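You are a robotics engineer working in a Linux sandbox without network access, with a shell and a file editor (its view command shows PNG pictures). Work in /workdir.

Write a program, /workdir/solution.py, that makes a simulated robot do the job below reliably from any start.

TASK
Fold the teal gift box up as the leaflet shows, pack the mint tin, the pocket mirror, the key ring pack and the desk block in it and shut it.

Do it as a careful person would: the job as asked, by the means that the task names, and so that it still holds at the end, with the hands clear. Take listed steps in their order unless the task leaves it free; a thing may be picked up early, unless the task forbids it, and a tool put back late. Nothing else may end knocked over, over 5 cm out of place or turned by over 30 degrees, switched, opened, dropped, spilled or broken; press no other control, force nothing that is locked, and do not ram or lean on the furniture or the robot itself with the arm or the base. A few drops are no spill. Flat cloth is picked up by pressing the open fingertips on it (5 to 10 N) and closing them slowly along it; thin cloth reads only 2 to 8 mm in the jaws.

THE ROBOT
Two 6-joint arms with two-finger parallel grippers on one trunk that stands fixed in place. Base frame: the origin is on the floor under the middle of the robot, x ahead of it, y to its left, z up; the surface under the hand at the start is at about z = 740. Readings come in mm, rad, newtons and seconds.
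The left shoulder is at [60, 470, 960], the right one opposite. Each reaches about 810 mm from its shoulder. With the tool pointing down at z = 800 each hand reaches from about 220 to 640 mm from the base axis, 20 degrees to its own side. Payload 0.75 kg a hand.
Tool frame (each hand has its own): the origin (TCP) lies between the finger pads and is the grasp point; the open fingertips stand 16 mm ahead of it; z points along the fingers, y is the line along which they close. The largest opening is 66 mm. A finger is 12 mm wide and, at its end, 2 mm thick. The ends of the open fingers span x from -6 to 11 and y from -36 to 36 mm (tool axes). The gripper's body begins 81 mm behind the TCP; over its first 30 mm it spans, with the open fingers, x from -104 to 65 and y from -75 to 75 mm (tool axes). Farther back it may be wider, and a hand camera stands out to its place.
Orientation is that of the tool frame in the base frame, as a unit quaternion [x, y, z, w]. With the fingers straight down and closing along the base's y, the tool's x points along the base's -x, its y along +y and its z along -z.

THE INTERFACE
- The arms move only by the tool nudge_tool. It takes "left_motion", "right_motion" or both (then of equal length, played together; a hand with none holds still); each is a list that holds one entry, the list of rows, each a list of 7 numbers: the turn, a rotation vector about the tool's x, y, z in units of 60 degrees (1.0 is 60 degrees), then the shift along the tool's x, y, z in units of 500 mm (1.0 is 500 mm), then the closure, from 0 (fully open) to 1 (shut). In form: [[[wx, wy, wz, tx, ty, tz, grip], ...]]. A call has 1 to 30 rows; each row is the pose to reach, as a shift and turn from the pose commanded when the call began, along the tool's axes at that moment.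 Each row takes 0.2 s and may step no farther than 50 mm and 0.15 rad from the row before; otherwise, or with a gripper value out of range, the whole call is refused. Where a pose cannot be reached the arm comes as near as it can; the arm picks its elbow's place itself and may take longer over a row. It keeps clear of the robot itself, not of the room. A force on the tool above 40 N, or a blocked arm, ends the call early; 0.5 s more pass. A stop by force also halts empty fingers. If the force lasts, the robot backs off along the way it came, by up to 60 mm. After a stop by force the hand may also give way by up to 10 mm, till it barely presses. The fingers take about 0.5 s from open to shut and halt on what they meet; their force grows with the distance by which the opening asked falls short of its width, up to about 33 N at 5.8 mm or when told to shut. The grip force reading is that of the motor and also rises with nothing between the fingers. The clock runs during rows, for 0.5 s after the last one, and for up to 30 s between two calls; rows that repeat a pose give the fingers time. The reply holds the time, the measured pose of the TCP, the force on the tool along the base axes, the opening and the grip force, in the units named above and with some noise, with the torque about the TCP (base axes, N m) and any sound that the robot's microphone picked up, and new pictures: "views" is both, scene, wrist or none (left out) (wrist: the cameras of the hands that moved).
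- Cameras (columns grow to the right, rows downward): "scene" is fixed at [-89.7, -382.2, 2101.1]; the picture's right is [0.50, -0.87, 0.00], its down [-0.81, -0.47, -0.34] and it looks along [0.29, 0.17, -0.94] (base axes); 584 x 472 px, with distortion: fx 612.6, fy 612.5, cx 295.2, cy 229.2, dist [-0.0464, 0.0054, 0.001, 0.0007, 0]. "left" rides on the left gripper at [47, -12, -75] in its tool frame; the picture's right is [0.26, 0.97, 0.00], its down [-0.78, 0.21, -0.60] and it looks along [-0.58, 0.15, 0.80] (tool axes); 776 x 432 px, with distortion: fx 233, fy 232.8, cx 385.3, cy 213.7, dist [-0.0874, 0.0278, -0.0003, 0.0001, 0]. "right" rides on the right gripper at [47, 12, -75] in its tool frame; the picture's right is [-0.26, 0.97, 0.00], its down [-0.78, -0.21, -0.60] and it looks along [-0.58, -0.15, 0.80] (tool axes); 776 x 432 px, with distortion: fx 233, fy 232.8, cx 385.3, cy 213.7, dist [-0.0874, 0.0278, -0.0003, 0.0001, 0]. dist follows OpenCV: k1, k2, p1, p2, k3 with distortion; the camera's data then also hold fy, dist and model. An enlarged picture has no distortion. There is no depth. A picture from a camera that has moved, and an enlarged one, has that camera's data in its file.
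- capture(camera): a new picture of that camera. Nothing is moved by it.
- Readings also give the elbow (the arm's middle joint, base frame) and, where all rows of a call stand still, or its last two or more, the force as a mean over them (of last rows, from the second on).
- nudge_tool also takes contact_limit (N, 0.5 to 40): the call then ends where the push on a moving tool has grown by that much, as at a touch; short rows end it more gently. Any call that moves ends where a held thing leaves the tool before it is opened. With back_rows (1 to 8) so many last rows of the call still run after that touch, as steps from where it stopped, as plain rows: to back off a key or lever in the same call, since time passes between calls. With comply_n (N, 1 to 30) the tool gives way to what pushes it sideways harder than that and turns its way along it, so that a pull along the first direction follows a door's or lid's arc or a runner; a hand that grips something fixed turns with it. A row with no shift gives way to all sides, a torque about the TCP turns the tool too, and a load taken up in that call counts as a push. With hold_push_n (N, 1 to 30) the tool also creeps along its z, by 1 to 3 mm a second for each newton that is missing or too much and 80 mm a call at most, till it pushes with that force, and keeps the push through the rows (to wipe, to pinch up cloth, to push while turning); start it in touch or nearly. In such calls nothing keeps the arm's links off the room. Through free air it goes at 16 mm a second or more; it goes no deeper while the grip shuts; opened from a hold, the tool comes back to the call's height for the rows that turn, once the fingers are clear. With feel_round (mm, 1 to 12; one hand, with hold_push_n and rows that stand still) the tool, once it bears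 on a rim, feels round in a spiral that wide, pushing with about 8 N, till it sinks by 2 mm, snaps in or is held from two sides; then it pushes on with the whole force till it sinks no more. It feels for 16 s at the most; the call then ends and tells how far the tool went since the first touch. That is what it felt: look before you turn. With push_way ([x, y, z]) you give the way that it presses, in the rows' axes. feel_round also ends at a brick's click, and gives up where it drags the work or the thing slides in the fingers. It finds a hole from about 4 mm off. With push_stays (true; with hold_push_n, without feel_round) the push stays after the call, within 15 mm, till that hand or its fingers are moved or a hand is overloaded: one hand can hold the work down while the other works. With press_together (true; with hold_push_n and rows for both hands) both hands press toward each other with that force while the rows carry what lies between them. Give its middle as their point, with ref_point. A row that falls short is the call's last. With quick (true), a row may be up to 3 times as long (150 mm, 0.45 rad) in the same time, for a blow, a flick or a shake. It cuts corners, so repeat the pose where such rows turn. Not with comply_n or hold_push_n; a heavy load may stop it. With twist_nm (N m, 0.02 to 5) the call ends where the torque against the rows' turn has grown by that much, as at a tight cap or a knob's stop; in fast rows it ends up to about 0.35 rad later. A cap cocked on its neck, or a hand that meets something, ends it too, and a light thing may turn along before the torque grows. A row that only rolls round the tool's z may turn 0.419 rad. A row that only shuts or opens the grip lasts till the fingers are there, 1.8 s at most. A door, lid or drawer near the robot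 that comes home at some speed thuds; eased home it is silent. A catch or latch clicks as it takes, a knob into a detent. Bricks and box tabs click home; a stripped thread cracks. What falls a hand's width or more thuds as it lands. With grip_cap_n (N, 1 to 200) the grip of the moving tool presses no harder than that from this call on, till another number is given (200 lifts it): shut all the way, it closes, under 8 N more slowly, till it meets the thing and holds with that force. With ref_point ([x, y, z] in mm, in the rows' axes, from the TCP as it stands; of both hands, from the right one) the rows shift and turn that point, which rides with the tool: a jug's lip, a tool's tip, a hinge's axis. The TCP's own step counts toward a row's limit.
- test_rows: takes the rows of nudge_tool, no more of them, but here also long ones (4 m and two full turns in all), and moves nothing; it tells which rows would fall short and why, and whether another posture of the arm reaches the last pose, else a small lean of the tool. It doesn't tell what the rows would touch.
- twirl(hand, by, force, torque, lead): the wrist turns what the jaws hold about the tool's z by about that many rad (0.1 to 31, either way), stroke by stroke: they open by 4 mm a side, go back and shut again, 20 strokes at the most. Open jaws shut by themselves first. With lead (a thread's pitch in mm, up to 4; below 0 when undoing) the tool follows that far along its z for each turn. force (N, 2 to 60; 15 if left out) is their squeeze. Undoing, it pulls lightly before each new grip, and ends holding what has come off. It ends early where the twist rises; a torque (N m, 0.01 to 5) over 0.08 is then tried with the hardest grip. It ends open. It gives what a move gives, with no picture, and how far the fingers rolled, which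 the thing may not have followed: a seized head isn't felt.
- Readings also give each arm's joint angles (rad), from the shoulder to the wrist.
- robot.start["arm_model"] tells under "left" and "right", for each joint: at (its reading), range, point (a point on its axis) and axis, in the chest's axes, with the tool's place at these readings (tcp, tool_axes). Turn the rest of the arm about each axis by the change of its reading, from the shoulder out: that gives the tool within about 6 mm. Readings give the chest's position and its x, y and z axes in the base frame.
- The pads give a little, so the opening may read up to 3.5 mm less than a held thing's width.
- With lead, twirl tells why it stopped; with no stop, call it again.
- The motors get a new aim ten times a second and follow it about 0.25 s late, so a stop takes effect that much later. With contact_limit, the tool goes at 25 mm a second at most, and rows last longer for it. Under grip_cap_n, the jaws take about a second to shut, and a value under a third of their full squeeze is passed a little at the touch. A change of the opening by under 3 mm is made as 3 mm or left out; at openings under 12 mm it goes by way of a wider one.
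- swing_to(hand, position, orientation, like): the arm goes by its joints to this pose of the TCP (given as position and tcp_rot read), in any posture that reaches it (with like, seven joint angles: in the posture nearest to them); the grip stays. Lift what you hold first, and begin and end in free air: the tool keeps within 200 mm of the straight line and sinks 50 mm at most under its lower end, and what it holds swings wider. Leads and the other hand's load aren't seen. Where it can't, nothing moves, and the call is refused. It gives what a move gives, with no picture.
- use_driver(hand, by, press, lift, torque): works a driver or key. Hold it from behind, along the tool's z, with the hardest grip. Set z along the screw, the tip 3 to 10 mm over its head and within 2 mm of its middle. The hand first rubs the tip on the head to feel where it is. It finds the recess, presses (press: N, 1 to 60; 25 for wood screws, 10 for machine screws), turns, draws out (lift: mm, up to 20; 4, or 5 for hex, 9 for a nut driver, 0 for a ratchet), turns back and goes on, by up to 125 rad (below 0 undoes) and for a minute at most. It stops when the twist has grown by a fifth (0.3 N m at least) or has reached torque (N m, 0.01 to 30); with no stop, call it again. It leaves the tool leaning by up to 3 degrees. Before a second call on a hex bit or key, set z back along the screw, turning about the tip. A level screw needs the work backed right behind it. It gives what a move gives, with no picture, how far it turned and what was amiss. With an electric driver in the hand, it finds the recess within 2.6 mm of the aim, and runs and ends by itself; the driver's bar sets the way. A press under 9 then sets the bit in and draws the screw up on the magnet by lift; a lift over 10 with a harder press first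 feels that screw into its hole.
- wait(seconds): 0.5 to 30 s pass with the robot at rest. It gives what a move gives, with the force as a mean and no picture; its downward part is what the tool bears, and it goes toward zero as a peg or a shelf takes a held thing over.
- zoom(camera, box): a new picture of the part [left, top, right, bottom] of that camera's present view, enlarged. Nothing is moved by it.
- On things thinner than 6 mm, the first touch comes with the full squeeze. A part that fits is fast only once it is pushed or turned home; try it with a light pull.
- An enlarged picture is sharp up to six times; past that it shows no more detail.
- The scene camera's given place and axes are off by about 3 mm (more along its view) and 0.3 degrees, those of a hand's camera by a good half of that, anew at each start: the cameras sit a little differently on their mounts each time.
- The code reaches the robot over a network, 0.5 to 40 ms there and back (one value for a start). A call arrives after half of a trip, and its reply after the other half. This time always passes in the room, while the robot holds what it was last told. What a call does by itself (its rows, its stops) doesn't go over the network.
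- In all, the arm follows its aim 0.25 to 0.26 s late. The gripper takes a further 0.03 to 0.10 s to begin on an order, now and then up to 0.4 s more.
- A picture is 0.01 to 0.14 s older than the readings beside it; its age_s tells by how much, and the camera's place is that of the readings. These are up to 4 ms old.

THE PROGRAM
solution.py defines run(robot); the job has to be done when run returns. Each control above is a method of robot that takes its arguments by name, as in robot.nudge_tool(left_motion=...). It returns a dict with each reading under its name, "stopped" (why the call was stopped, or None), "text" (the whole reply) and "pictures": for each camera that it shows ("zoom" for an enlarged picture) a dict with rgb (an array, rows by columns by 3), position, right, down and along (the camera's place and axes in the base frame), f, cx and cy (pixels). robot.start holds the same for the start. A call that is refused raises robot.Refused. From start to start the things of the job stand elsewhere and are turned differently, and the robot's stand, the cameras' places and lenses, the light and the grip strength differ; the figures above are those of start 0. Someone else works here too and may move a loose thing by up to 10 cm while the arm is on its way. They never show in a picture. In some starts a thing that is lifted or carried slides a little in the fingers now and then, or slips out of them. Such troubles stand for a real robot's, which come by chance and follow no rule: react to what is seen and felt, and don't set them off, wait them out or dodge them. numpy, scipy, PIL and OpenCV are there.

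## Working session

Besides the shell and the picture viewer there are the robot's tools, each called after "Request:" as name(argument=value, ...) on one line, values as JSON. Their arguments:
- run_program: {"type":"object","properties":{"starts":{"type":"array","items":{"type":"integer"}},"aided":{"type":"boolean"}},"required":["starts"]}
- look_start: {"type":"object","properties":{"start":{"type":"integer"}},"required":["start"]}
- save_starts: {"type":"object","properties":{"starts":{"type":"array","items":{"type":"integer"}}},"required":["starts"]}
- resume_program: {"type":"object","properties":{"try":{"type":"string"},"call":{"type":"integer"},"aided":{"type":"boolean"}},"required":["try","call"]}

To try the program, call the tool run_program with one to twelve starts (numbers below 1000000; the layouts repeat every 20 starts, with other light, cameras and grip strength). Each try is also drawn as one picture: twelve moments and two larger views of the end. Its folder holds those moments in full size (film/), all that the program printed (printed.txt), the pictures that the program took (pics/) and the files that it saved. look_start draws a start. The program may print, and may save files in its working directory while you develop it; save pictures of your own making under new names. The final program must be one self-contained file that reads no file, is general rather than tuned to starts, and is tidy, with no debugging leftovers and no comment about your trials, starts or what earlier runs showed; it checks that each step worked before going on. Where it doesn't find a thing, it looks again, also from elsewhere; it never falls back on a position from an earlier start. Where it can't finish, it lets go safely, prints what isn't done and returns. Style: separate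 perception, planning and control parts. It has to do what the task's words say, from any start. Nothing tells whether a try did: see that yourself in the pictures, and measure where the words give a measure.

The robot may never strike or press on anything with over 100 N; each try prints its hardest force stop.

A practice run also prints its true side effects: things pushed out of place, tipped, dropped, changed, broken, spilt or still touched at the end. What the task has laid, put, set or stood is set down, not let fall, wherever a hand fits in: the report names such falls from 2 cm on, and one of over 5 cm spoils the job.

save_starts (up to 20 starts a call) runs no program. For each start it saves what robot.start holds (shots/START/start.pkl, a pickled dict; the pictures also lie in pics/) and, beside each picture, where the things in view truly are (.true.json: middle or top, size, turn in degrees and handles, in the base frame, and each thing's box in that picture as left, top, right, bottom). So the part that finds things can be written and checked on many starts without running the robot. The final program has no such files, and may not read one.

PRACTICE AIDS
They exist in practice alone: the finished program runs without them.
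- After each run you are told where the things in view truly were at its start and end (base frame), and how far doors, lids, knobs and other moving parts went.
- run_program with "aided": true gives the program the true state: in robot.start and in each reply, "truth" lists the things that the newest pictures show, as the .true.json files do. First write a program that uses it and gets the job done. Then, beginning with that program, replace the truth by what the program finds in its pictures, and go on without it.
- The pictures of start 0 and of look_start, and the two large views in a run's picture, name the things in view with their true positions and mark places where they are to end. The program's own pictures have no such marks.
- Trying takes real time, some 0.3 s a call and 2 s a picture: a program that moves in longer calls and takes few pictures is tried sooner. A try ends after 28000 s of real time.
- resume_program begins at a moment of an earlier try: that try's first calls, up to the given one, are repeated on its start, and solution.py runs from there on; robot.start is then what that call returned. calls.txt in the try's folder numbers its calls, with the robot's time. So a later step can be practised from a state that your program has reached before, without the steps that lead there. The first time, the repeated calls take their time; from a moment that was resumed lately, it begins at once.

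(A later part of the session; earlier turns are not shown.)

```bash
cd /workdir && ls runs | tail -3 && ls runs/045_start10/ck_* && grep -n "^class \|^def " src/40_planning.py
```

```text
043_start10
044_start10
045_start10
runs/045_start10/ck_farwing.pkl
runs/045_start10/ck_flap.pkl
runs/045_start10/ck_nearwing.pkl
18:def tool_axes(closing, toward=X, lean=0.0):
25:def fingertip(point, rotation, opening=None, push=(0, 0, 0), aside=0.0, rows=1):
32:def reaching_axes(side, *points):
40:def parking_pose(side):
45:class Slide:
76:class FlapStroke:
162:class Carry:
186:class EarStroke:
232:class Press:
251:def hold_base(box):
256:def press_ridge(box):
261:class FrontWall:
329:class Lid:
```

```bash
cd /workdir; ls; wc -l src/*.py dev/*.py; cat src/10_geometry.py src/20_box.py
```

```text
dev
pics
runs
shots
solution.py
src
start0
    94 src/10_geometry.py
    94 src/20_box.py
   364 src/40_planning.py
   285 src/50_control.py
   208 src/60_job.py
    22 dev/dry.py
    13 dev/e1.py
    19 dev/e10.py
    21 dev/e11.py
    31 dev/e12.py
    34 dev/e13.py
    34 dev/e14.py
    11 dev/e15.py
    17 dev/e2.py
    16 dev/e3.py
    11 dev/e4.py
    30 dev/e5.py
    17 dev/e6.py
    33 dev/e7.py
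    23 dev/e8.py
    21 dev/e9.py
   113 dev/harness.py
     7 dev/ik.py
   123 dev/lib0.py
    70 dev/lib1.py
    70 dev/lib2.py
    13 dev/mont.py
    12 dev/s1.py
    10 dev/s2.py
    13 dev/t1.py
    30 dev/t2.py
    12 dev/t3.py
    20 dev/t4.py
    13 dev/top.py
    66 dev/vis0.py
    66 dev/vis1.py
  2036 total
"""Fold the teal gift box, pack the four items in it and shut it.

Lengths are in mm, forces in N, angles in degrees (joint angles in rad).
Parts: geometry, the box model, perception, planning, control and the job.
"""
import math
import re
from collections import namedtuple

import cv2
import numpy as np
from scipy.optimize import least_squares
from scipy.spatial.transform import Rotation

# ============================================================================
# Geometry
# ============================================================================

TABLE = 740.0
X, Y, UP = np.eye(3)
inv = np.linalg.inv
norm = np.linalg.norm


def sin(degrees):
    return math.sin(math.radians(degrees))


def cos(degrees):
    return math.cos(math.radians(degrees))


def wrap(degrees):
    return (degrees + 180) % 360 - 180


def unit(vector):
    return np.asarray(vector, float) / norm(vector)


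def heading(vector):
    return math.degrees(math.atan2(vector[1], vector[0]))


def from_rotvec(vector):
    return cv2.Rodrigues(np.asarray(vector, float))[0]


def to_rotvec(rotation):
    return Rotation.from_matrix(rotation).as_rotvec()


def turn(axis, degrees):
    return from_rotvec(unit(axis) * math.radians(degrees))


def pose(position, rotation):
    result = np.eye(4)
    result[:3, :3], result[:3, 3] = rotation, position
    return result


def table_pose(x, y, yaw):
    return pose([x, y, TABLE], turn(UP, yaw))


def about(point, rotation):
    """The motion that applies a rotation about a point."""
    return pose(point - rotation @ point, rotation)


def twist(vector):
    return pose(vector[:3], from_rotvec(vector[3:]))


def shifted(frame, offset):
    return pose(frame[:3, 3] + offset, frame[:3, :3])


def apply(frame, points):
    return np.asarray(points, float) @ frame[:3, :3].T + frame[:3, 3]


def blend(start, end, share):
    swing = to_rotvec(start[:3, :3].T @ end[:3, :3])
    return pose(start[:3, 3] + (end[:3, 3] - start[:3, 3]) * share,
                start[:3, :3] @ from_rotvec(swing * share))


def gap(start, end):
    """Distance (mm) and turn (rad) between two poses."""
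    return (norm(end[:3, 3] - start[:3, 3]),
            norm(to_rotvec(start[:3, :3].T @ end[:3, :3])))


# ============================================================================
# The box model
#
# Box frame: the origin is on the table under the middle of the base, +y runs
# toward the lid and +x toward the right side. Outlines are those of the flat
# blank, counter-clockwise from the crease; a fold angle is 0 when flat.
# ============================================================================

CARD = 3.0
Panel = namedtuple('Panel', 'parent crease outward width outline')


def make_panel(parent, outline):
    """A panel whose crease runs from the outline's last point to its first."""
    outline = np.array([[x, y, 0.0] for x, y in outline])
    crease = (outline[0] + outline[-1]) / 2 + UP * CARD / 2
    outward = unit(np.cross(UP, outline[0] - outline[-1]))
    width = ((outline - crease) @ outward).max()
    return Panel(parent, crease, outward, width, outline)


def make_panels():
    def mirrored(outline):
        return [(-x, y) for x, y in outline[::-1]]

    def symmetric(half):
        return half + mirrored(half)

    panels = {'base': make_panel(None, symmetric([(96.5, -101.5), (96.5, 101.5)]))}
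    for name, parent, half in (
            ('front wall', 'base', [(-97.8, -101.5), (-97.8, -151.6)]),
            ('wall top', 'front wall', [(-93.8, -151.6), (-93.8, -158)]),
            ('inner wall', 'wall top', [(-93.8, -158), (-90.7, -205.6)]),
            ('back wall', 'base', [(97.8, 101.5), (97.8, 153.2)]),
            ('lid', 'back wall', [(91.6, 153.2), (91.6, 346)]),
            ('lid flap', 'lid', [(87, 346), (75.6, 388)])):
        panels[name] = make_panel(parent, symmetric(half))
    for name, parent, outline in (
            ('side', 'base', [(96.5, -98), (146.2, -98), (146.2, 98), (96.5, 98)]),
            ('front ear', 'side', [(99.2, -98), (99.2, -157.2), (134, -157.2),
                                   (144, -136.8), (144, -98)]),
            ('back ear', 'side', [(144, 98), (144, 136.8), (134, 156.4),
                                  (99.2, 156.4), (99.2, 98)]),
            ('lid wing', 'lid', [(91.6, 159), (105, 165), (118, 178), (134, 204.8),
                                 (134, 322.8), (91.6, 339)])):
        for hand, points in (('right ', outline), ('left ', mirrored(outline))):
            panels[hand + name] = make_panel(
                hand + parent if parent == 'side' else parent, points)
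    return panels


PANELS = make_panels()


class Box:
    """Where the box stands and how far each crease is folded."""

    def __init__(self, frame, angles=None):
        self.frame = frame
        self.angles = dict(angles or {name: 0.0 for name in PANELS})

    def point(self, x, y, z=CARD):
        return apply(self.frame, [x, y, z])

    def direction(self, vector):
        return self.frame[:3, :3] @ vector

    def panel_frames(self, **folds):
        """For each panel, the motion that takes it from the flat blank to the world."""
        angles = {**self.angles, **folds}
        frames = {'base': self.frame}
        for name, panel in PANELS.items():
            if panel.parent:
                fold = turn(np.cross(panel.outward, UP), angles[name])
                frames[name] = frames[panel.parent] @ about(panel.crease, fold)
        return frames

    def crease(self, name):
        """Middle of a crease and the way that its panel points when unfolded."""
        panel = PANELS[name]
        parent = self.panel_frames()[panel.parent]
        return apply(parent, panel.crease), parent[:3, :3] @ panel.outward


def springback(angle):
    """The angle at which a crease stays after it was held at the given one."""
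    return max(0.0, 0.635 * (angle - 10))


def overfold(angle):
    """The angle at which a crease has to be held so as to stay at the given one."""
    return angle / 0.635 + 10
```

```bash
cd /workdir; cat src/40_planning.py
```

```text
# ============================================================================
# Planning
#
# A plan is a list of steps. Each gives the tool's true pose, the opening to
# ask for, and the force and torque that the tool is to put on the work.
# ============================================================================

MAX_OPENING = 66.0
FINGERTIP = 16.0
TRAVEL_HEIGHT = 130.0
SHOULDERS = {'left': np.array([60.0, 470.0, 960.0]), 'right': np.array([60.0, -470.0, 960.0])}
TABLE_FRICTION = 0.3

Step = namedtuple('Step', 'tool opening wrench rows', defaults=(None, np.zeros(6), 1))


def tool_axes(closing, toward=X, lean=0.0):
    """Fingers down and closing along one direction, then the hand leant toward another."""
    closing = unit([closing[0], closing[1], 0])
    upright = np.stack([np.cross(UP, closing), closing, -UP], 1)
    return turn(np.cross(UP, toward), lean) @ upright


def fingertip(point, rotation, opening=None, push=(0, 0, 0), aside=0.0, rows=1):
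    """The step that puts a fingertip, so far aside of the tool's axis, at a point."""
    lever = rotation @ [0, aside, FINGERTIP]
    wrench = np.r_[push, np.cross(lever, push) / 1000]
    return Step(pose(point - lever, rotation), opening, wrench, rows)


def reaching_axes(side, *points):
    """The natural orientation for pressing at these points, leant as the reach needs."""
    spans = [(point - SHOULDERS[side]) * [1, 1, 0] for point in points]
    span = max(spans, key=norm)
    lean = math.degrees(math.asin(np.clip((norm(span) - 565) / 216, 0, 0.65)))
    return tool_axes(np.cross(UP, span), -span, lean)


def parking_pose(side):
    sign = 1 if side == 'left' else -1
    return pose([300, sign * 330, TABLE + 240], tool_axes(turn(UP, -sign * 30) @ Y))


class Slide:
    """Steps that press a spot of the box and slide it from one pose to another."""
    PRESS = 9.0

    def __init__(self, side, start, goal, spot):
        self.path = [apply(blend(start, goal, share), [*spot, CARD]) for share in (0, 0.3, 0.6, 1)]
        self.rotation = reaching_axes(side, *self.path)
        self.down = -self.PRESS * UP
        self.pull = self.down + 0.4 * self.PRESS * unit(self.path[-1] - self.path[0] + 1e-6)
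        self.end = self.path[-1]

    def above(self):
        return fingertip(self.path[0] + 75 * UP, self.rotation, 0)

    def touch(self):
        return [fingertip(self.path[0] + 4 * UP, self.rotation),
                fingertip(self.path[0], self.rotation, push=self.down, rows=3)]

    def draw(self):
        return [fingertip(point, self.rotation, push=self.pull) for point in self.path + [self.end]]

    def make_up(self, moved):
        """Aim past the end by as much as the hand has trailed."""
        self.end = self.end + (self.path[-1] - self.path[0] - moved) * [1, 1, 0]

    def finish(self):
        return [fingertip(self.end, self.rotation, push=self.pull, rows=3),
                fingertip(self.end + 8 * UP, self.rotation, rows=2),
                fingertip(self.end + 75 * UP, self.rotation)]


class FlapStroke:
    """Steps that fold a flap up from the table with one hand.

    The inner fingertip pins the card just inside the crease and the outer
    finger takes the flap's edge. The hand then rolls about the inner tip.
    """
    LEVEL, INSET, PRESS = -2.5, 5.0, 33.0

    def __init__(self, box, names, along, sign):
        crease, self.outward = box.crease(names[0])
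        self.origin = crease + CARD / 2 * UP + along * np.cross(UP, self.outward)
        self.sign = sign
        self.angle = sum(box.angles[name] for name in names)
        last = PANELS[names[-1]]
        edge = apply(box.panel_frames()[names[-1]], last.crease + last.width * last.outward)
        self.reach = max((edge - crease) @ self.outward, 0.0)
        self.span = self.reach + self.INSET - 1
        self.deep = last.width
        self.wide = min(self.span + 9, MAX_OPENING)

    def step(self, inset, roll, width, opening=None, height=0.0, press=0.0, rows=1):
        rotation = tool_axes(self.sign * self.outward, -self.outward, roll)
        point = self.origin - (inset + 1) * self.outward + height * UP
        push = -press * (UP + 0.06 * self.outward)
        return fingertip(point, rotation, opening, push, -self.sign * (width / 2 + 1), rows)

    def above(self, height, rows=1):
        return self.step(self.INSET, self.LEVEL, self.wide, self.wide, height, rows=rows)

    def take_edge(self):
        return [self.step(self.INSET, self.LEVEL, self.wide, press=8, rows=2),
                self.step(self.INSET, self.LEVEL, self.wide, press=self.PRESS, rows=3),
                self.step(self.INSET, self.LEVEL, self.span, max(self.span - 14, 0), press=self.PRESS),
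                self.step(self.INSET, self.LEVEL, self.span, press=self.PRESS, rows=4)]

    def lift(self, start, end, per_row):
        return [self.step(self.INSET, roll, self.span, press=self.PRESS)
                for roll in np.linspace(start, end, math.ceil((end - start) / per_row) + 1)[1:]]

    def let_down(self, roll):
        """Roll back until the crease no longer pushes, then let go."""
        held = self.angle + roll + 5
        slack = max(roll - held + springback(held), 3)
        return [self.step(self.INSET, slack, self.span, press=12, rows=5),
                self.step(self.INSET, slack, self.span, height=4, rows=2),
                self.step(self.INSET + 3, slack, self.wide, self.wide, height=6, rows=2),
                self.step(self.INSET + 3, 0, self.wide, height=75, rows=4)]

    def pinch(self, press):
        return [self.step(self.INSET, self.LEVEL, self.wide, press=press, rows=3),
                self.step(2, 0, CARD, 0, press=press, rows=6),
                self.step(2, 0, CARD, 0, press=press, rows=3)]

    def roll_over(self, roll, press):
        return [self.step(2, part, CARD, press=press)
                for part in np.linspace(0, roll, math.ceil(roll / 3) + 1)[1:]]

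    def roll_back(self, start, end, press):
        steps = [self.step(2, roll, CARD, press=press)
                 for roll in np.linspace(start, end, math.ceil((start - end) / 7) + 1)[1:]]
        return steps + [self.step(2, end, CARD, height=4, rows=2),
                        self.step(14, end, 30, 30, height=6, rows=3),
                        self.step(14, 0, 30, height=70, rows=4)]

    def astride(self, height, press=0.0, rows=1):
        return self.step(self.deep, 2, MAX_OPENING, MAX_OPENING, height, press, rows)

    def leaning(self, angle, press, rows):
        """With the inner tip far inside the crease, the outer finger holds the flap at an angle."""
        roll = float(np.clip(angle - 84, 2, 44))
        radius = self.deep if angle - roll < 90 else (self.deep * sin(roll) + 1) / sin(angle - roll)
        width = min(self.deep * cos(roll) + radius * cos(angle - roll) + 0.5, MAX_OPENING)
        return self.step(self.deep, roll, width, width, press=press, rows=rows)

    def fold_over(self, angle):
        return ([self.astride(5), self.astride(0, self.PRESS, rows=4)]
                + [self.leaning(part, self.PRESS, 2 if part < 125 else 4)
                   for part in np.linspace(self.angle, angle, 11)])

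    def come_back(self, angle):
        steps = [self.leaning(part, np.interp(part, [95, angle], [14, 28]), 2)
                 for part in np.linspace(angle, 85, 8)]
        return ([step._replace(opening=min(step.opening + 8, MAX_OPENING)) for step in steps]
                + [self.astride(0, 10, rows=2), self.astride(5, rows=2), self.astride(75)])


class Carry:
    """Steps that take a standing wall by its faces and slide the box to a pose."""

    def __init__(self, box, name, goal, sign):
        crease, outward = box.crease(name)
        rotation = tool_axes(sign * outward, outward, 90 - box.angles[name])
        self.grasp = fingertip(crease - 20 * rotation[:, 2], rotation).tool
        self.path = [blend(box.frame, goal, share) @ inv(box.frame) @ self.grasp
                     for share in (0.25, 0.5, 0.75, 1)]

    @staticmethod
    def over(tool):
        return shifted(tool, -55 * tool[:3, 2])

    def take(self):
        return [Step(self.grasp), Step(self.grasp, 0, rows=3), Step(self.grasp, rows=2)]

    def draw(self):
        return [Step(tool) for tool in self.path] + [Step(self.path[-1], rows=2)]

    def leave(self):
        return [Step(self.path[-1], 34, rows=3), Step(self.over(self.path[-1]))]


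class EarStroke:
    """Steps that swing an ear inward with one hand.

    The inner fingertip pins the box where the ear is to end, and the outer
    finger closes toward it along an arc about the ear's crease. The hand leans
    more and more away from the side wall on the way.
    """
    PRESS = 24.0

    def __init__(self, box, name, sign):
        self.hinge, self.along = box.crease(name)
        self.inward = -box.crease(PANELS[name].parent)[1]
        self.sign = sign
        self.start = box.angles[name] - 27
        self.end, self.lean = (104, 0) if box.angles[name] < 35 else (139, 18)
        self.radius = min(31.5 / sin((self.end + 4 - self.start) / 2), 42)
        self.pin = self.on_arc(self.end + 4, self.radius + 3)

    def on_arc(self, angle, radius):
        point = self.hinge + radius * (cos(angle) * self.along + sin(angle) * self.inward)
        return np.array([point[0], point[1], TABLE + CARD])

    def step(self, angle, height=0.0, press=0.0, rows=1):
        share = (angle - self.start) / (self.end - self.start)
        outer = self.on_arc(angle, self.radius + 6 * share - 3)
        outward, width = unit(outer - self.pin), min(norm(outer - self.pin), MAX_OPENING)
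        away = unit(((outer + self.pin) / 2 - self.hinge) * [1, 1, 0])
        lean = self.lean * min(1.3 * share, 1)
        rotation = turn(np.cross(UP, away), lean) @ tool_axes(self.sign * outward, -outward, 3)
        return fingertip(self.pin + (height + 6 * sin(lean)) * UP, rotation, width, -press * UP,
                         -self.sign * (width / 2 + 1), rows)

    def sweep(self, start, end, press):
        count = math.ceil(abs(end - start) / 10)
        return [self.step(angle, 0, press) for angle in np.linspace(start, end, count + 1)[1:]]

    def swing_in(self):
        return ([self.step(self.start, 5), self.step(self.start, 0, self.PRESS, rows=3)]
                + self.sweep(self.start, self.end - 7, self.PRESS))

    def swing_back(self):
        free = max(springback(self.end) - 20, self.start)
        return (self.sweep(self.end - 7, free, self.PRESS)
                + [self.step(free, 5, rows=2), self.step(free, 70)])


class Press:
    """Steps that press down on a point with the closed fingers."""

    def __init__(self, point, rotation, force):
        self.point, self.rotation, self.force = point, rotation, force

    def above(self, height=85, rows=1):
        return fingertip(self.point + height * UP, self.rotation, 0, rows=rows)

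    def press(self, brace=np.zeros(3), rows=1):
        return fingertip(self.point, self.rotation, push=brace - self.force * UP, rows=rows)

    def take(self):
        return [self.above(4), self.press(rows=5)]

    def leave(self):
        return [self.above(4, rows=4), self.above()]


def hold_base(box):
    back = box.direction(Y)
    return Press(box.point(30, 45, CARD + 2.5), tool_axes(np.cross(back, UP), back, 25), 30)


def press_ridge(box):
    rotation = tool_axes(box.direction([1, 0.3, 0]), box.direction(Y), 28)
    return Press(box.point(-84, -96, 53), rotation, 38)


class FrontWall:
    """Steps that raise the front wall and roll the inner wall over the ears.

    The outer finger holds the front wall and the inner fingertip guides the
    inner wall. Their places are given as (out from the crease, up from the table).
    """
    LEAN, GRIP = 38.0, 42.0

    def __init__(self, box, sign, along=0.0):
        crease, self.outward = box.crease('front wall')
        self.origin, self.sign = crease - CARD / 2 * UP + along * box.direction(X), sign
        self.rest = box.angles['front wall']

    def step(self, outer, lean, width, push=(0, 0), opening=None, rows=1):
        rotation = tool_axes(self.sign * self.outward, self.outward, lean)
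        point = self.origin + outer[0] * self.outward + outer[1] * UP
        return fingertip(point, rotation, width if opening is None else opening,
                         push[0] * self.outward + push[1] * UP, self.sign * width / 2, rows)

    def under(self, angle, rows=1):
        """The outer fingertip under the wall at this angle, with the push that it takes."""
        force = 0.22 * max(angle - max(self.rest, springback(angle)), 0)
        return self.step((self.GRIP * cos(angle) + 1.5, self.GRIP * sin(angle) + 1), self.LEAN,
                         MAX_OPENING, (-force * sin(angle), force * cos(angle)), rows=rows)

    def entry(self, distance):
        """The outer fingertip just outside the wall, drawn back along the tool."""
        start = (66, 1) if self.rest < 20 else (52 * cos(self.rest - 15), 52 * sin(self.rest - 15))
        return self.step((start[0] + distance * sin(self.LEAN), start[1] + distance * cos(self.LEAN)),
                         self.LEAN, MAX_OPENING)

    def scoop(self):
        if self.rest >= 20:
            return [self.under(self.rest, rows=3)]
        return [self.step((68, 1), self.LEAN, MAX_OPENING, (0, -4), rows=2),
                self.step((50, 1), self.LEAN, MAX_OPENING, (-3, -2), rows=4),
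                self.step((45, 6), self.LEAN, MAX_OPENING, (-3, 2), rows=3)]

    def raise_wall(self):
        angles = (20, 35, 50, 65, 77, 86)
        return [self.under(angle, rows=4) for angle in angles if angle > self.rest]

    def lower_wall(self):
        self.rest = springback(86)
        return [self.under(angle, rows=2) for angle in (75, 60, 45)] + [self.entry(0), self.entry(70)]

    def roll_over(self):
        steps = [self.step((2.5, 46), 42, width, (-8, 0), rows=3) for width in (MAX_OPENING, 54)]
        for angle in (155, 170, 185, 200, 215, 230, 245, 258):
            top = np.interp(angle, [155, 258], [10, 50])
            inner = np.array([-6.4 * sin(top) + 38 * cos(angle), 52 + 6.4 * cos(top) + 38 * sin(angle)])
            span = np.array([2.0, min(44, inner[1] + 6)]) - inner
            force = np.interp(angle, [155, 258], [0, 6])
            push = (-8 - force * sin(angle), force * cos(angle))
            steps.append(self.step(inner + span, max(-heading(span), 0), norm(span), push, rows=4))
        return steps

    def squeeze(self, height, press=0.0):
        return [self.step((1.5, height), 0, 9.4, (0, -press), 0, rows=4)] * 2

    def leave(self):
        return [self.step((14, 20), 0, 34, rows=3), self.step((14, 100), 0, 34)]

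    def stop(self, distance):
        """The closed fingers stand before the finished wall, so that the box cannot slide."""
        return self.step((3 + distance * sin(self.LEAN), 22 + distance * cos(self.LEAN)), self.LEAN, 0)


class Lid:
    """Steps that lift the lid by its flap, then push it over and down from behind."""
    LEAN, OVERLAP = 30.0, 32.0

    def __init__(self, box, sign):
        self.box, self.sign = box, sign
        self.back = box.direction(Y)
        self.start = box.angles['back wall'], box.angles['lid']

    def frame(self, wall, lid):
        return self.box.panel_frames(**{'back wall': wall, 'lid': lid})['lid']

    def schedule(self, total):
        """How the back wall and the lid share a fold; the wall has to lead."""
        first = sum(self.start)
        wall = np.interp(total, [first, max(first + 10, 100), 150], [self.start[0], 61, 89])
        return wall, total - wall

    def lift(self, grasp, totals):
        held = inv(self.frame(*self.start)) @ grasp
        return [Step(self.frame(0.56 * total, 0.44 * total) @ held, rows=2) for total in totals]

    def behind(self, total, off=0.0, press=0.0, rows=1):
        """The fingertip behind the lid: first hooked under its edge, later on its face."""
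        frame, panel = self.frame(*self.schedule(total)), PANELS['lid']
        edge = apply(frame, panel.crease + panel.width * Y - CARD / 2 * UP)
        slope = max(total, 111 - self.LEAN)
        point = edge - self.OVERLAP * (cos(slope) * self.back + sin(slope) * UP)
        point += off * (sin(slope) * self.back - cos(slope) * UP)
        point -= np.interp(total, [115, 150], [0, 8]) * self.back
        rotation = tool_axes(self.sign * self.back, self.back, self.LEAN)
        return fingertip(point, rotation, 0, -press * UP, rows=rows)

    def sweep(self, start, end):
        count = math.ceil(abs(end - start) / 6)
        return [self.behind(total) for total in np.linspace(start, end, count + 1)[1:]]
```

```bash
cd /workdir; cat src/50_control.py src/60_job.py
```

```text
# ============================================================================
# Control
# ============================================================================

class Stopped(Exception):
    """A motion could not be planned or ended before its last row."""


class Chain:
    """Kinematics of one arm, from the model that the robot reports."""
    JOINTS = [0, 1, 3, 4, 5, 6]

    def __init__(self, model, chest):
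        def column(key):
            return np.array(model[key], float)[self.JOINTS]

        self.rest, self.limits = column('at'), column('range')
        self.points = column('point') + chest
        self.axes = np.array([unit(axis) for axis in column('axis')])
        tool = Rotation.from_matrix(np.array(model['tool_axes']).T).as_matrix()
        self.tool = pose(np.array(model['tcp']) + chest, tool)

    def links(self, joints):
        """The tool's pose, and a point on each joint's axis with that axis."""
        frame, points, axes = np.eye(4), [], []
        for point, axis, angle in zip(self.points, self.axes, joints - self.rest):
            points.append(frame[:3, :3] @ point + frame[:3, 3])
            axes.append(frame[:3, :3] @ axis)
            frame = frame @ about(point, from_rotvec(axis * angle))
        return frame @ self.tool, np.array(points), np.array(axes)

    def forward(self, joints):
        return self.links(joints)[0]

    def jacobian(self, joints):
        tool, points, axes = self.links(joints)
        return tool, np.vstack([np.cross(axes, tool[:3, 3] - points).T, axes.T])

    def weight_torques(self, joints):
        tool, points, axes = self.links(joints)
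        masses = ((0.8, (points[1] + points[2]) / 2, 2),
                  (0.7, (points[2] + points[4]) / 2, 3),
                  (0.9, 0.55 * points[4] + 0.45 * tool[:3, 3] - 8 * tool[:3, 0], 6))
        torques = np.zeros(6)
        for mass, centre, carriers in masses:
            moments = np.cross(centre - points, -9.81e-3 * mass * UP)
            torques[:carriers] += (axes * moments).sum(1)[:carriers]
        return torques

    def inverse(self, goal, joints):
        """The joint angles near the given ones that reach a pose, or None."""
        scale = np.array([1, 1, 1, 200, 200, 200.0])
        for _ in range(60):
            tool, jacobian = self.jacobian(joints)
            swing = to_rotvec(goal[:3, :3] @ tool[:3, :3].T)
            error = np.r_[goal[:3, 3] - tool[:3, 3], swing] * scale
            if norm(error) < 0.05:
                return joints
            jacobian *= scale[:, None]
            change = np.linalg.solve(jacobian.T @ jacobian + 100 * np.eye(6), jacobian.T @ error)
            joints = np.clip(joints + change * min(1, 0.4 / np.abs(change).max()), *self.limits.T)
        return None

    def posture(self, goal):
        """The elbow-up joint angles that reach a pose, or None."""
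        azimuth = math.radians(heading(goal[:3, 3] - self.points[0]))
        yaw = math.radians(heading(np.cross(goal[:3, 1], UP)))
        roll = np.clip((azimuth - yaw + math.pi) % math.tau - math.pi, -2.9, 2.9)
        return self.inverse(goal, np.array([azimuth, 0.4, 1.3, 0, 1.5, roll]))


class Hand:
    """One arm: turns wanted poses and pushes into poses to command.

    The joints are soft and have friction, so each command leads its aim by the
    friction lag, the sag under the arm's weight and the give under the push.
    """
    LAG = np.radians([0.28, 0.75, 0.45, 0.22, 0.22, 0.4])
    SAG = np.radians([0, 0.19, 0.11, 0, 0, 0])
    GIVE = np.radians([0.55, 0.2, 0.25, 0.57, 0.57, 1.0])

    def __init__(self, side, start):
        self.side = side
        self.chain = Chain(start['arm_model'][side], np.array(start['chest position']))
        self.offsets = np.zeros(6)
        self.mount = np.eye(4)
        self.read(start)
        self.opening = self.width
        self.forget_command()

    def read(self, reply):
        rotation = Rotation.from_quat(reply[self.side + '_tcp_rot']).as_matrix()
        self.reading = pose(reply[self.side + '_position'], rotation)
        coarse = np.array(reply[self.side + '_joint angles'])[Chain.JOINTS]
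        fine = self.chain.inverse(self.reading, coarse)
        self.joints = coarse if fine is None else fine
        self.width = reply[self.side + '_grip_width']
        self.force = np.array(reply[self.side + '_force'])
        self.squeeze = reply[self.side + '_gripper_force']

    def forget_command(self):
        """After a stop the robot's command is the pose that it reads."""
        self.command, self.aim = self.reading, self.joints
        self.lead, self.give, self.relief, self.bias, self.wrench = np.zeros((5, 6))

    @property
    def tool(self):
        return self.chain.forward(self.joints + self.offsets)

    @property
    def aimed_tool(self):
        return self.chain.forward(self.aim + self.offsets)

    def posture(self, goal):
        joints = self.chain.posture(goal)
        if joints is None:
            raise Stopped(f'the {self.side} hand cannot reach {goal[:3, 3].round()}')
        return joints - self.offsets

    def aim_at(self, joints, wrench):
        """Under a firm press the lead is kept from adding to the motors' downward force."""
        levers = self.chain.jacobian(joints)[1].T * [1e-3, 1e-3, 1e-3, 1, 1, 1]
        compliance = self.GIVE[:, None] * levers
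        give = compliance @ wrench
        travel = joints + give - self.aim - self.give
        self.lead = np.clip(self.lead + travel / math.radians(0.15), -1, 1)
        rise = np.linalg.lstsq(compliance, self.lead * self.LAG, rcond=1e-4)[0][2]
        self.relief = -compliance[:, 2] * rise * np.interp(-wrench[2], [14, 22], [0, 1])
        self.aim, self.give, self.wrench = joints, give, wrench
        return self.row()

    def row(self):
        sag = self.SAG * self.chain.weight_torques(self.aim)
        joints = self.aim + self.give + self.relief + self.lead * self.LAG - sag + self.bias
        return self.chain.forward(joints), self.opening

    def rows_needed(self, step, pace):
        distance, angle = gap(self.aimed_tool, step.tool)
        push = norm(step.wrench[:3] - self.wrench[:3])
        return max(step.rows, math.ceil(max(distance / pace, angle * 300 / pace, push / 8) - 1e-3))

    def rows_to(self, step, count):
        start, wrench, opening = self.aimed_tool, self.wrench, self.opening
        rows = []
        for share in np.arange(1, count + 1) / count:
            joints = self.chain.inverse(blend(start, step.tool, share), self.aim + self.offsets)
            if joints is None:
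                raise Stopped(f'the {self.side} hand cannot reach {step.tool[:3, 3].round()}')
            if step.opening is not None:
                self.opening = opening + (step.opening - opening) * share
            rows.append(self.aim_at(joints - self.offsets, wrench + (step.wrench - wrench) * share))
        return rows

    def rows_by_joints(self, goal):
        start, end = self.aim, self.posture(goal)
        distance, angle = gap(self.aimed_tool, goal)
        count = math.ceil(max(distance / 38, angle / 0.12, np.abs(end - start).max() / 0.13, 1))
        return [self.aim_at(start + (end - start) * share, np.zeros(6))
                for share in np.arange(1, count + 1) / count]

    def trim_row(self):
        """A row that takes out what the joints still miss of their aim."""
        error = self.aim - self.joints
        off = np.abs(error) > np.radians([0.1, 0.1, 0.12, 0.25, 0.25, 0.4])
        engaged = np.abs(self.lead) > 0.99
        short = engaged & (np.sign(error) == np.sign(self.lead))
        self.bias = self.bias + off * error * np.where(short, 0.8, 0.5 * engaged)
        self.lead = np.where(off & ~short, np.sign(error), self.lead)
        return self.row()


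class Rig:
    """Both arms and the cameras behind the robot's interface."""

    def __init__(self, robot):
        self.robot = robot
        self.hands = {side: Hand(side, robot.start) for side in ('left', 'right')}

    def note(self, reply):
        for hand in self.hands.values():
            if hand.side + '_position' in reply:
                hand.read(reply)
        return reply

    def move(self, pace=30, **plans):
        """Play lists of steps, given under 'left' and 'right', at up to pace mm a row."""
        options = {key: plans.pop(key) for key in list(plans) if key not in self.hands}
        before = {side: dict(vars(self.hands[side])) for side in plans}
        rows = {side: [] for side in plans}
        try:
            for steps in zip(*plans.values()):
                moves = [(self.hands[side], step) for side, step in zip(plans, steps)]
                count = max(hand.rows_needed(step, pace) for hand, step in moves)
                for hand, step in moves:
                    rows[hand.side] += hand.rows_to(step, count)
        except Stopped:
            for side, state in before.items():
                vars(self.hands[side]).update(state)
            raise
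        self.send(rows, **options)

    def send(self, rows, loaded=False, **options):
        """Play rows. Unless loaded, go on where the robot stops because the grip has eased."""
        while any(rows.values()):
            rows = self.split_long_rows(rows)
            motions = {}
            for side, track in rows.items():
                hand = self.hands[side]
                motions[side + '_motion'] = [[self.encode(inv(hand.command) @ tool, opening)
                                              for tool, opening in track[:30]]]
                hand.command = track[:30][-1][0]
            reply = self.note(self.robot.nudge_tool(**motions, **options))
            eased = re.search(r'row (\d+).*left the tool', reply['stopped'] or '')
            if eased and not loaded:
                for side in rows:
                    self.hands[side].command = self.hands[side].reading
                played = int(eased[1])
                rows = {side: track[played:] or track[-1:] for side, track in rows.items()}
            elif reply['stopped'] or 'out of reach' in reply['text']:
                for side in rows:
                    self.hands[side].forget_command()
                raise Stopped(reply['stopped'] or 'out of reach')
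            else:
                rows = {side: track[30:] for side, track in rows.items()}

    def split_long_rows(self, rows):
        last = {side: self.hands[side].command for side in rows}
        result = {side: [] for side in rows}
        for together in zip(*rows.values()):
            gaps = [gap(last[side], tool) for side, (tool, _) in zip(rows, together)]
            count = max(1, math.ceil(max(max(d / 49, a / 0.148) for d, a in gaps)))
            for side, (tool, opening) in zip(rows, together):
                result[side] += [(blend(last[side], tool, (i + 1) / count), opening)
                                 for i in range(count)]
                last[side] = tool
        return result

    @staticmethod
    def encode(change, opening):
        row = np.r_[to_rotvec(change[:3, :3]) / (math.pi / 3), change[:3, 3] / 500,
                    np.clip(1 - opening / MAX_OPENING, 0, 1)]
        return [float(value) for value in row]

    def travel(self, side, goal, opening=None, height=TRAVEL_HEIGHT):
        """Go to a pose through free air, by way of the given height over the table."""
        hand = self.hands[side]
        rows, start = [], hand.aimed_tool
        hand.posture(goal)
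        far = norm((goal - start)[:2, 3]) > 40 or gap(start, goal)[1] > 0.35
        if far and start[2, 3] < TABLE + height - 5:
            step = Step(shifted(start, UP * (TABLE + height - start[2, 3])))
            rows += hand.rows_to(step, hand.rows_needed(step, 35))
        if opening is not None:
            hand.opening = opening
        if far and goal[2, 3] < TABLE + height - 5:
            rows += hand.rows_by_joints(shifted(goal, UP * (TABLE + height - goal[2, 3])))
        rows += hand.rows_by_joints(goal)
        self.send({side: rows + rows[-1:] * 2})
        if gap(hand.tool, goal)[0] > 8:
            self.anchor(side)

    def anchor(self, side):
        """Make the robot's command equal the one that is kept here (in free air)."""
        hand = self.hands[side]
        hand.bias = np.zeros(6)
        hand.command = hand.row()[0]
        self.note(self.robot.swing_to(
            hand=side, position=hand.command[:3, 3].tolist(),
            orientation=Rotation.from_matrix(hand.command[:3, :3]).as_quat().tolist(),
            like=np.insert(hand.aim, 2, 0).tolist()))

    def trim(self, side):
        self.send({side: [self.hands[side].trim_row()]})

    def wait(self, seconds):
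        self.note(self.robot.wait(seconds=seconds))

    def picture(self, camera):
        return self.note(self.robot.capture(camera=camera))['pictures'][camera]

    def enlarged(self, camera, window):
        reply = self.robot.zoom(camera=camera, box=[int(round(edge)) for edge in window])
        return self.note(reply)['pictures']['zoom']


# ============================================================================
# The job
# ============================================================================

class GiveUp(Exception):
    """A step could not be done."""


class Job:
    def __init__(self, robot):
        self.rig = Rig(robot)
        self.hands = self.rig.hands
        self.box = None

    def choose(self, side, options, steps_of):
        """Of several ways to do a thing, the reachable one that turns the wrist least."""
        hand, best = self.hands[side], None
        for option in options:
            steps = steps_of(option)
            joints, cost = hand.chain.posture(steps[0].tool), 0.0
            for step in steps:
                if joints is not None:
                    joints = hand.chain.inverse(step.tool, joints)
                if joints is not None:
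                    cost = max(cost, abs(joints[5]) + 0.3 * abs(joints[5] - hand.aim[5]))
            if joints is not None and (best is None or cost < best[0]):
                best = cost, option
        if best is None:
            raise Stopped(f'the {side} hand cannot reach its work')
        return best[1]

    def withdraw(self, side):
        """Let go after a stop and rise clear of the work."""
        hand = self.hands[side]
        start = hand.aimed_tool
        wider = min(hand.width + 12, MAX_OPENING)
        for steps in ([Step(shifted(start, 5 * UP), wider, rows=2)],
                      [Step(shifted(start, 70 * UP - 20 * start[:3, 2]))]):
            try:
                self.rig.move(**{side: steps})
            except Stopped:
                pass
        self.rig.anchor(side)

    def park(self, side):
        self.rig.travel(side, parking_pose(side))

    def drag(self, goal, spots):
        """Press spots of the box with one or both hands and slide it to a pose."""
        plans = {side: Slide(side, self.box.frame, goal, spot) for side, spot in spots.items()}
        for side, plan in plans.items():
            self.rig.travel(side, plan.above().tool, 0)
        self.rig.move(**{side: plan.touch() for side, plan in plans.items()})
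        before = {side: self.hands[side].tool for side in plans}
        self.rig.move(pace=18, **{side: plan.draw() for side, plan in plans.items()})
        for side, plan in plans.items():
            plan.make_up((self.hands[side].tool - before[side])[:3, 3])
        self.rig.move(pace=18, **{side: plan.finish() for side, plan in plans.items()})
        self.box.frame = goal

    def slide(self, x, y):
        """Shift the box by pressing on its base."""
        goal = pose([x, y, TABLE], self.box.frame[:3, :3])
        if gap(self.box.frame, goal)[0] > 12:
            self.drag(goal, {'right': (-20, -20)})

    def carry(self, x, y, yaw, wall='left side', side='right'):
        """Shift and turn the box by one of its standing walls."""
        goal = table_pose(x, y, yaw)
        sign = self.choose(side, (1, -1), lambda sign: Carry(self.box, wall, goal, sign).draw())
        plan = Carry(self.box, wall, goal, sign)
        self.rig.travel(side, plan.over(plan.grasp), 34, height=90)
        self.rig.move(**{side: plan.take()}, grip_cap_n=20)
        self.rig.move(pace=16, **{side: plan.draw()})
        self.rig.move(**{side: plan.leave()})
        self.box.frame = goal

    def pry(self, stroke, names):
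        """A flap that lies flat gives the fingertip little hold, so it is only started."""
        hand = self.hands['right']
        self.rig.move(right=stroke.take_edge() + stroke.lift(stroke.LEVEL, 3, 2), grip_cap_n=10)
        W = [hand.width]
        if stroke.angle < 3.5 * len(names):
            stages = (3, 10, 1.5, 17, 3), (10, 17, 1, 18, 3), (17, 47, 1.2, 19, 6)
        else:
            stages = (3, 20, 3, 17, 0), (20, 47, 2, 20, 6)
        for start, end, per_row, squeeze, pause in stages:
            self.rig.move(right=stroke.lift(start, end, per_row), pace=45, grip_cap_n=squeeze)
            W.append(hand.width)
            if stroke.angle < 10 and hand.squeeze < 3:
                break
            if pause:
                self.rig.wait(pause)
        log('  pry', names[0], 'from', stroke.angle, 'span', round(stroke.span, 1), 'w', W, hand.width, 'S', hand.squeeze, 'F', hand.force)
        self.dev_angle(names)
        self.rig.move(right=stroke.let_down(end), pace=45)

    def overfold(self, stroke, names, roll):
        hand = self.hands['right']
        self.rig.move(right=stroke.pinch(26), grip_cap_n=200)
        w0 = hand.width
        self.rig.move(right=stroke.roll_over(roll, 12), pace=45)
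        w1 = hand.width
        self.rig.wait(8)
        log('  pinch', names[0], 'from', stroke.angle, 'w', w0, w1, hand.width, 'F', hand.force, hand.tool[:3, 3] - hand.aimed_tool[:3, 3])
        self.dev_angle(names)
        self.rig.move(right=stroke.roll_back(roll, springback(90 + roll) - 88 - 6 * (len(names) - 1), 12), pace=45)

    def fold_over(self, stroke, names, angle):
        hand = self.hands['right']
        steps = stroke.fold_over(angle)
        self.rig.move(right=steps, pace=45, grip_cap_n=200)
        w0 = hand.width
        self.rig.wait(8)
        log('  over', names[0], 'from', stroke.angle, 'to', angle, 'w', steps[-1].opening, w0, hand.width, hand.squeeze, 'F', hand.force, hand.tool[:3, 3] - hand.aimed_tool[:3, 3])
        self.dev_angle(names)
        self.rig.move(right=stroke.come_back(angle), pace=45)

    def fold_flap(self, names, goal, along=0.0, roll=48):
        """Fold a flap up stroke by stroke until it stays at the goal angle."""
        deepest = overfold(goal + 7)
        for _ in range(9):
            sign = self.choose('right', (1, -1), lambda sign: [
                FlapStroke(self.box, names, along, sign).step(2, part, CARD) for part in (0, 25, roll)])
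            self.rig.travel('right', FlapStroke(self.box, names, along, sign).above(75).tool, MAX_OPENING, height=90)
            self.look('right')
            stroke = FlapStroke(self.box, names, along, sign)
            if stroke.angle >= goal:
                return
            try:
                if stroke.angle < 68:
                    self.rig.move(right=[stroke.above(60), stroke.above(6), stroke.above(6)])
                    self.rig.trim('right')
                    if stroke.angle < 22:
                        self.pry(stroke, names)
                    else:
                        self.overfold(stroke, names, roll)
                else:
                    self.rig.move(right=[stroke.astride(70), stroke.astride(56, rows=2)])
                    self.rig.trim('right')
                    self.fold_over(stroke, names, deepest)
                    deepest += 6
            except Stopped as reason:
                log('  stopped', reason)
                self.withdraw('right')
        raise GiveUp(f'the {names[0]} does not come up')

    def fold_ear(self, name):
        hand = self.hands['right']
        for _ in range(4):
            sign = self.choose('right', (1, -1), lambda sign: EarStroke(self.box, name, sign).swing_in())
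            stroke = EarStroke(self.box, name, sign)
            self.rig.travel('right', stroke.step(stroke.start, 75).tool, MAX_OPENING, height=90)
            self.look('right')
            if self.box.angles[name] > 72:
                return
            stroke = EarStroke(self.box, name, sign)
            try:
                self.rig.move(right=[stroke.step(stroke.start, 65)] * 2)
                self.rig.move(right=stroke.swing_in(), grip_cap_n=15)
                self.rig.wait(4)
                log('  ear', name, stroke.end, 'w', hand.width, 'S', hand.squeeze, 'F', hand.force)
                self.dev_angle([name, PANELS[name].parent])
                self.rig.move(right=stroke.swing_back())
                self.box.angles[name] = springback(stroke.end)
            except Stopped as reason:
                log('  stopped', reason)
                self.withdraw('right')

    def raise_front(self, roll_over):
        left = self.hands['left']
        sign = self.choose('left', (1, -1), lambda sign: FrontWall(self.box, sign).raise_wall())
        hold = Hold(self.box, (0, 45), self.box.direction(Y))
        self.rig.travel('right', hold.above().tool, 0, height=90)
        self.rig.move(right=hold.take())
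        self.rig.travel('left', FrontWall(self.box, sign).entry(90).tool, MAX_OPENING)
        self.look('left')
        plan = FrontWall(self.box, sign)
        self.rig.move(left=[plan.entry(70), plan.entry(8), plan.entry(8)], grip_cap_n=200)
        self.rig.trim('left')
        N = ['front wall', 'wall top', 'inner wall', 'left side', 'right side', 'left front ear', 'right front ear']

        def play(steps, trims=0):
            self.rig.move(left=steps, right=[hold.press(-0.5 * step.wrench[:3] * [1, 1, 0]) for step in steps])
            e0 = left.tool[:3, 3] - left.aimed_tool[:3, 3]
            for _ in range(trims):
                if gap(left.tool, left.aimed_tool)[0] > 2.5:
                    self.rig.trim('left')
            log('   L', e0, left.tool[:3, 3] - left.aimed_tool[:3, 3], left.force, 'w', left.width, left.squeeze)
            self.dev_angle(N, 'left')

        bias = left.bias
        play(plan.scoop())
        for step in plan.raise_wall():
            play([step], 1)
        if roll_over:
            for step in plan.roll_over():
                play([step], 2)
            play(plan.squeeze())
            left.bias = bias
            play(plan.leave())
        else:
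            self.rig.wait(6)
            left.bias = bias
            play(plan.lower_wall())
        self.rig.move(right=hold.leave())
        self.park('left')
```

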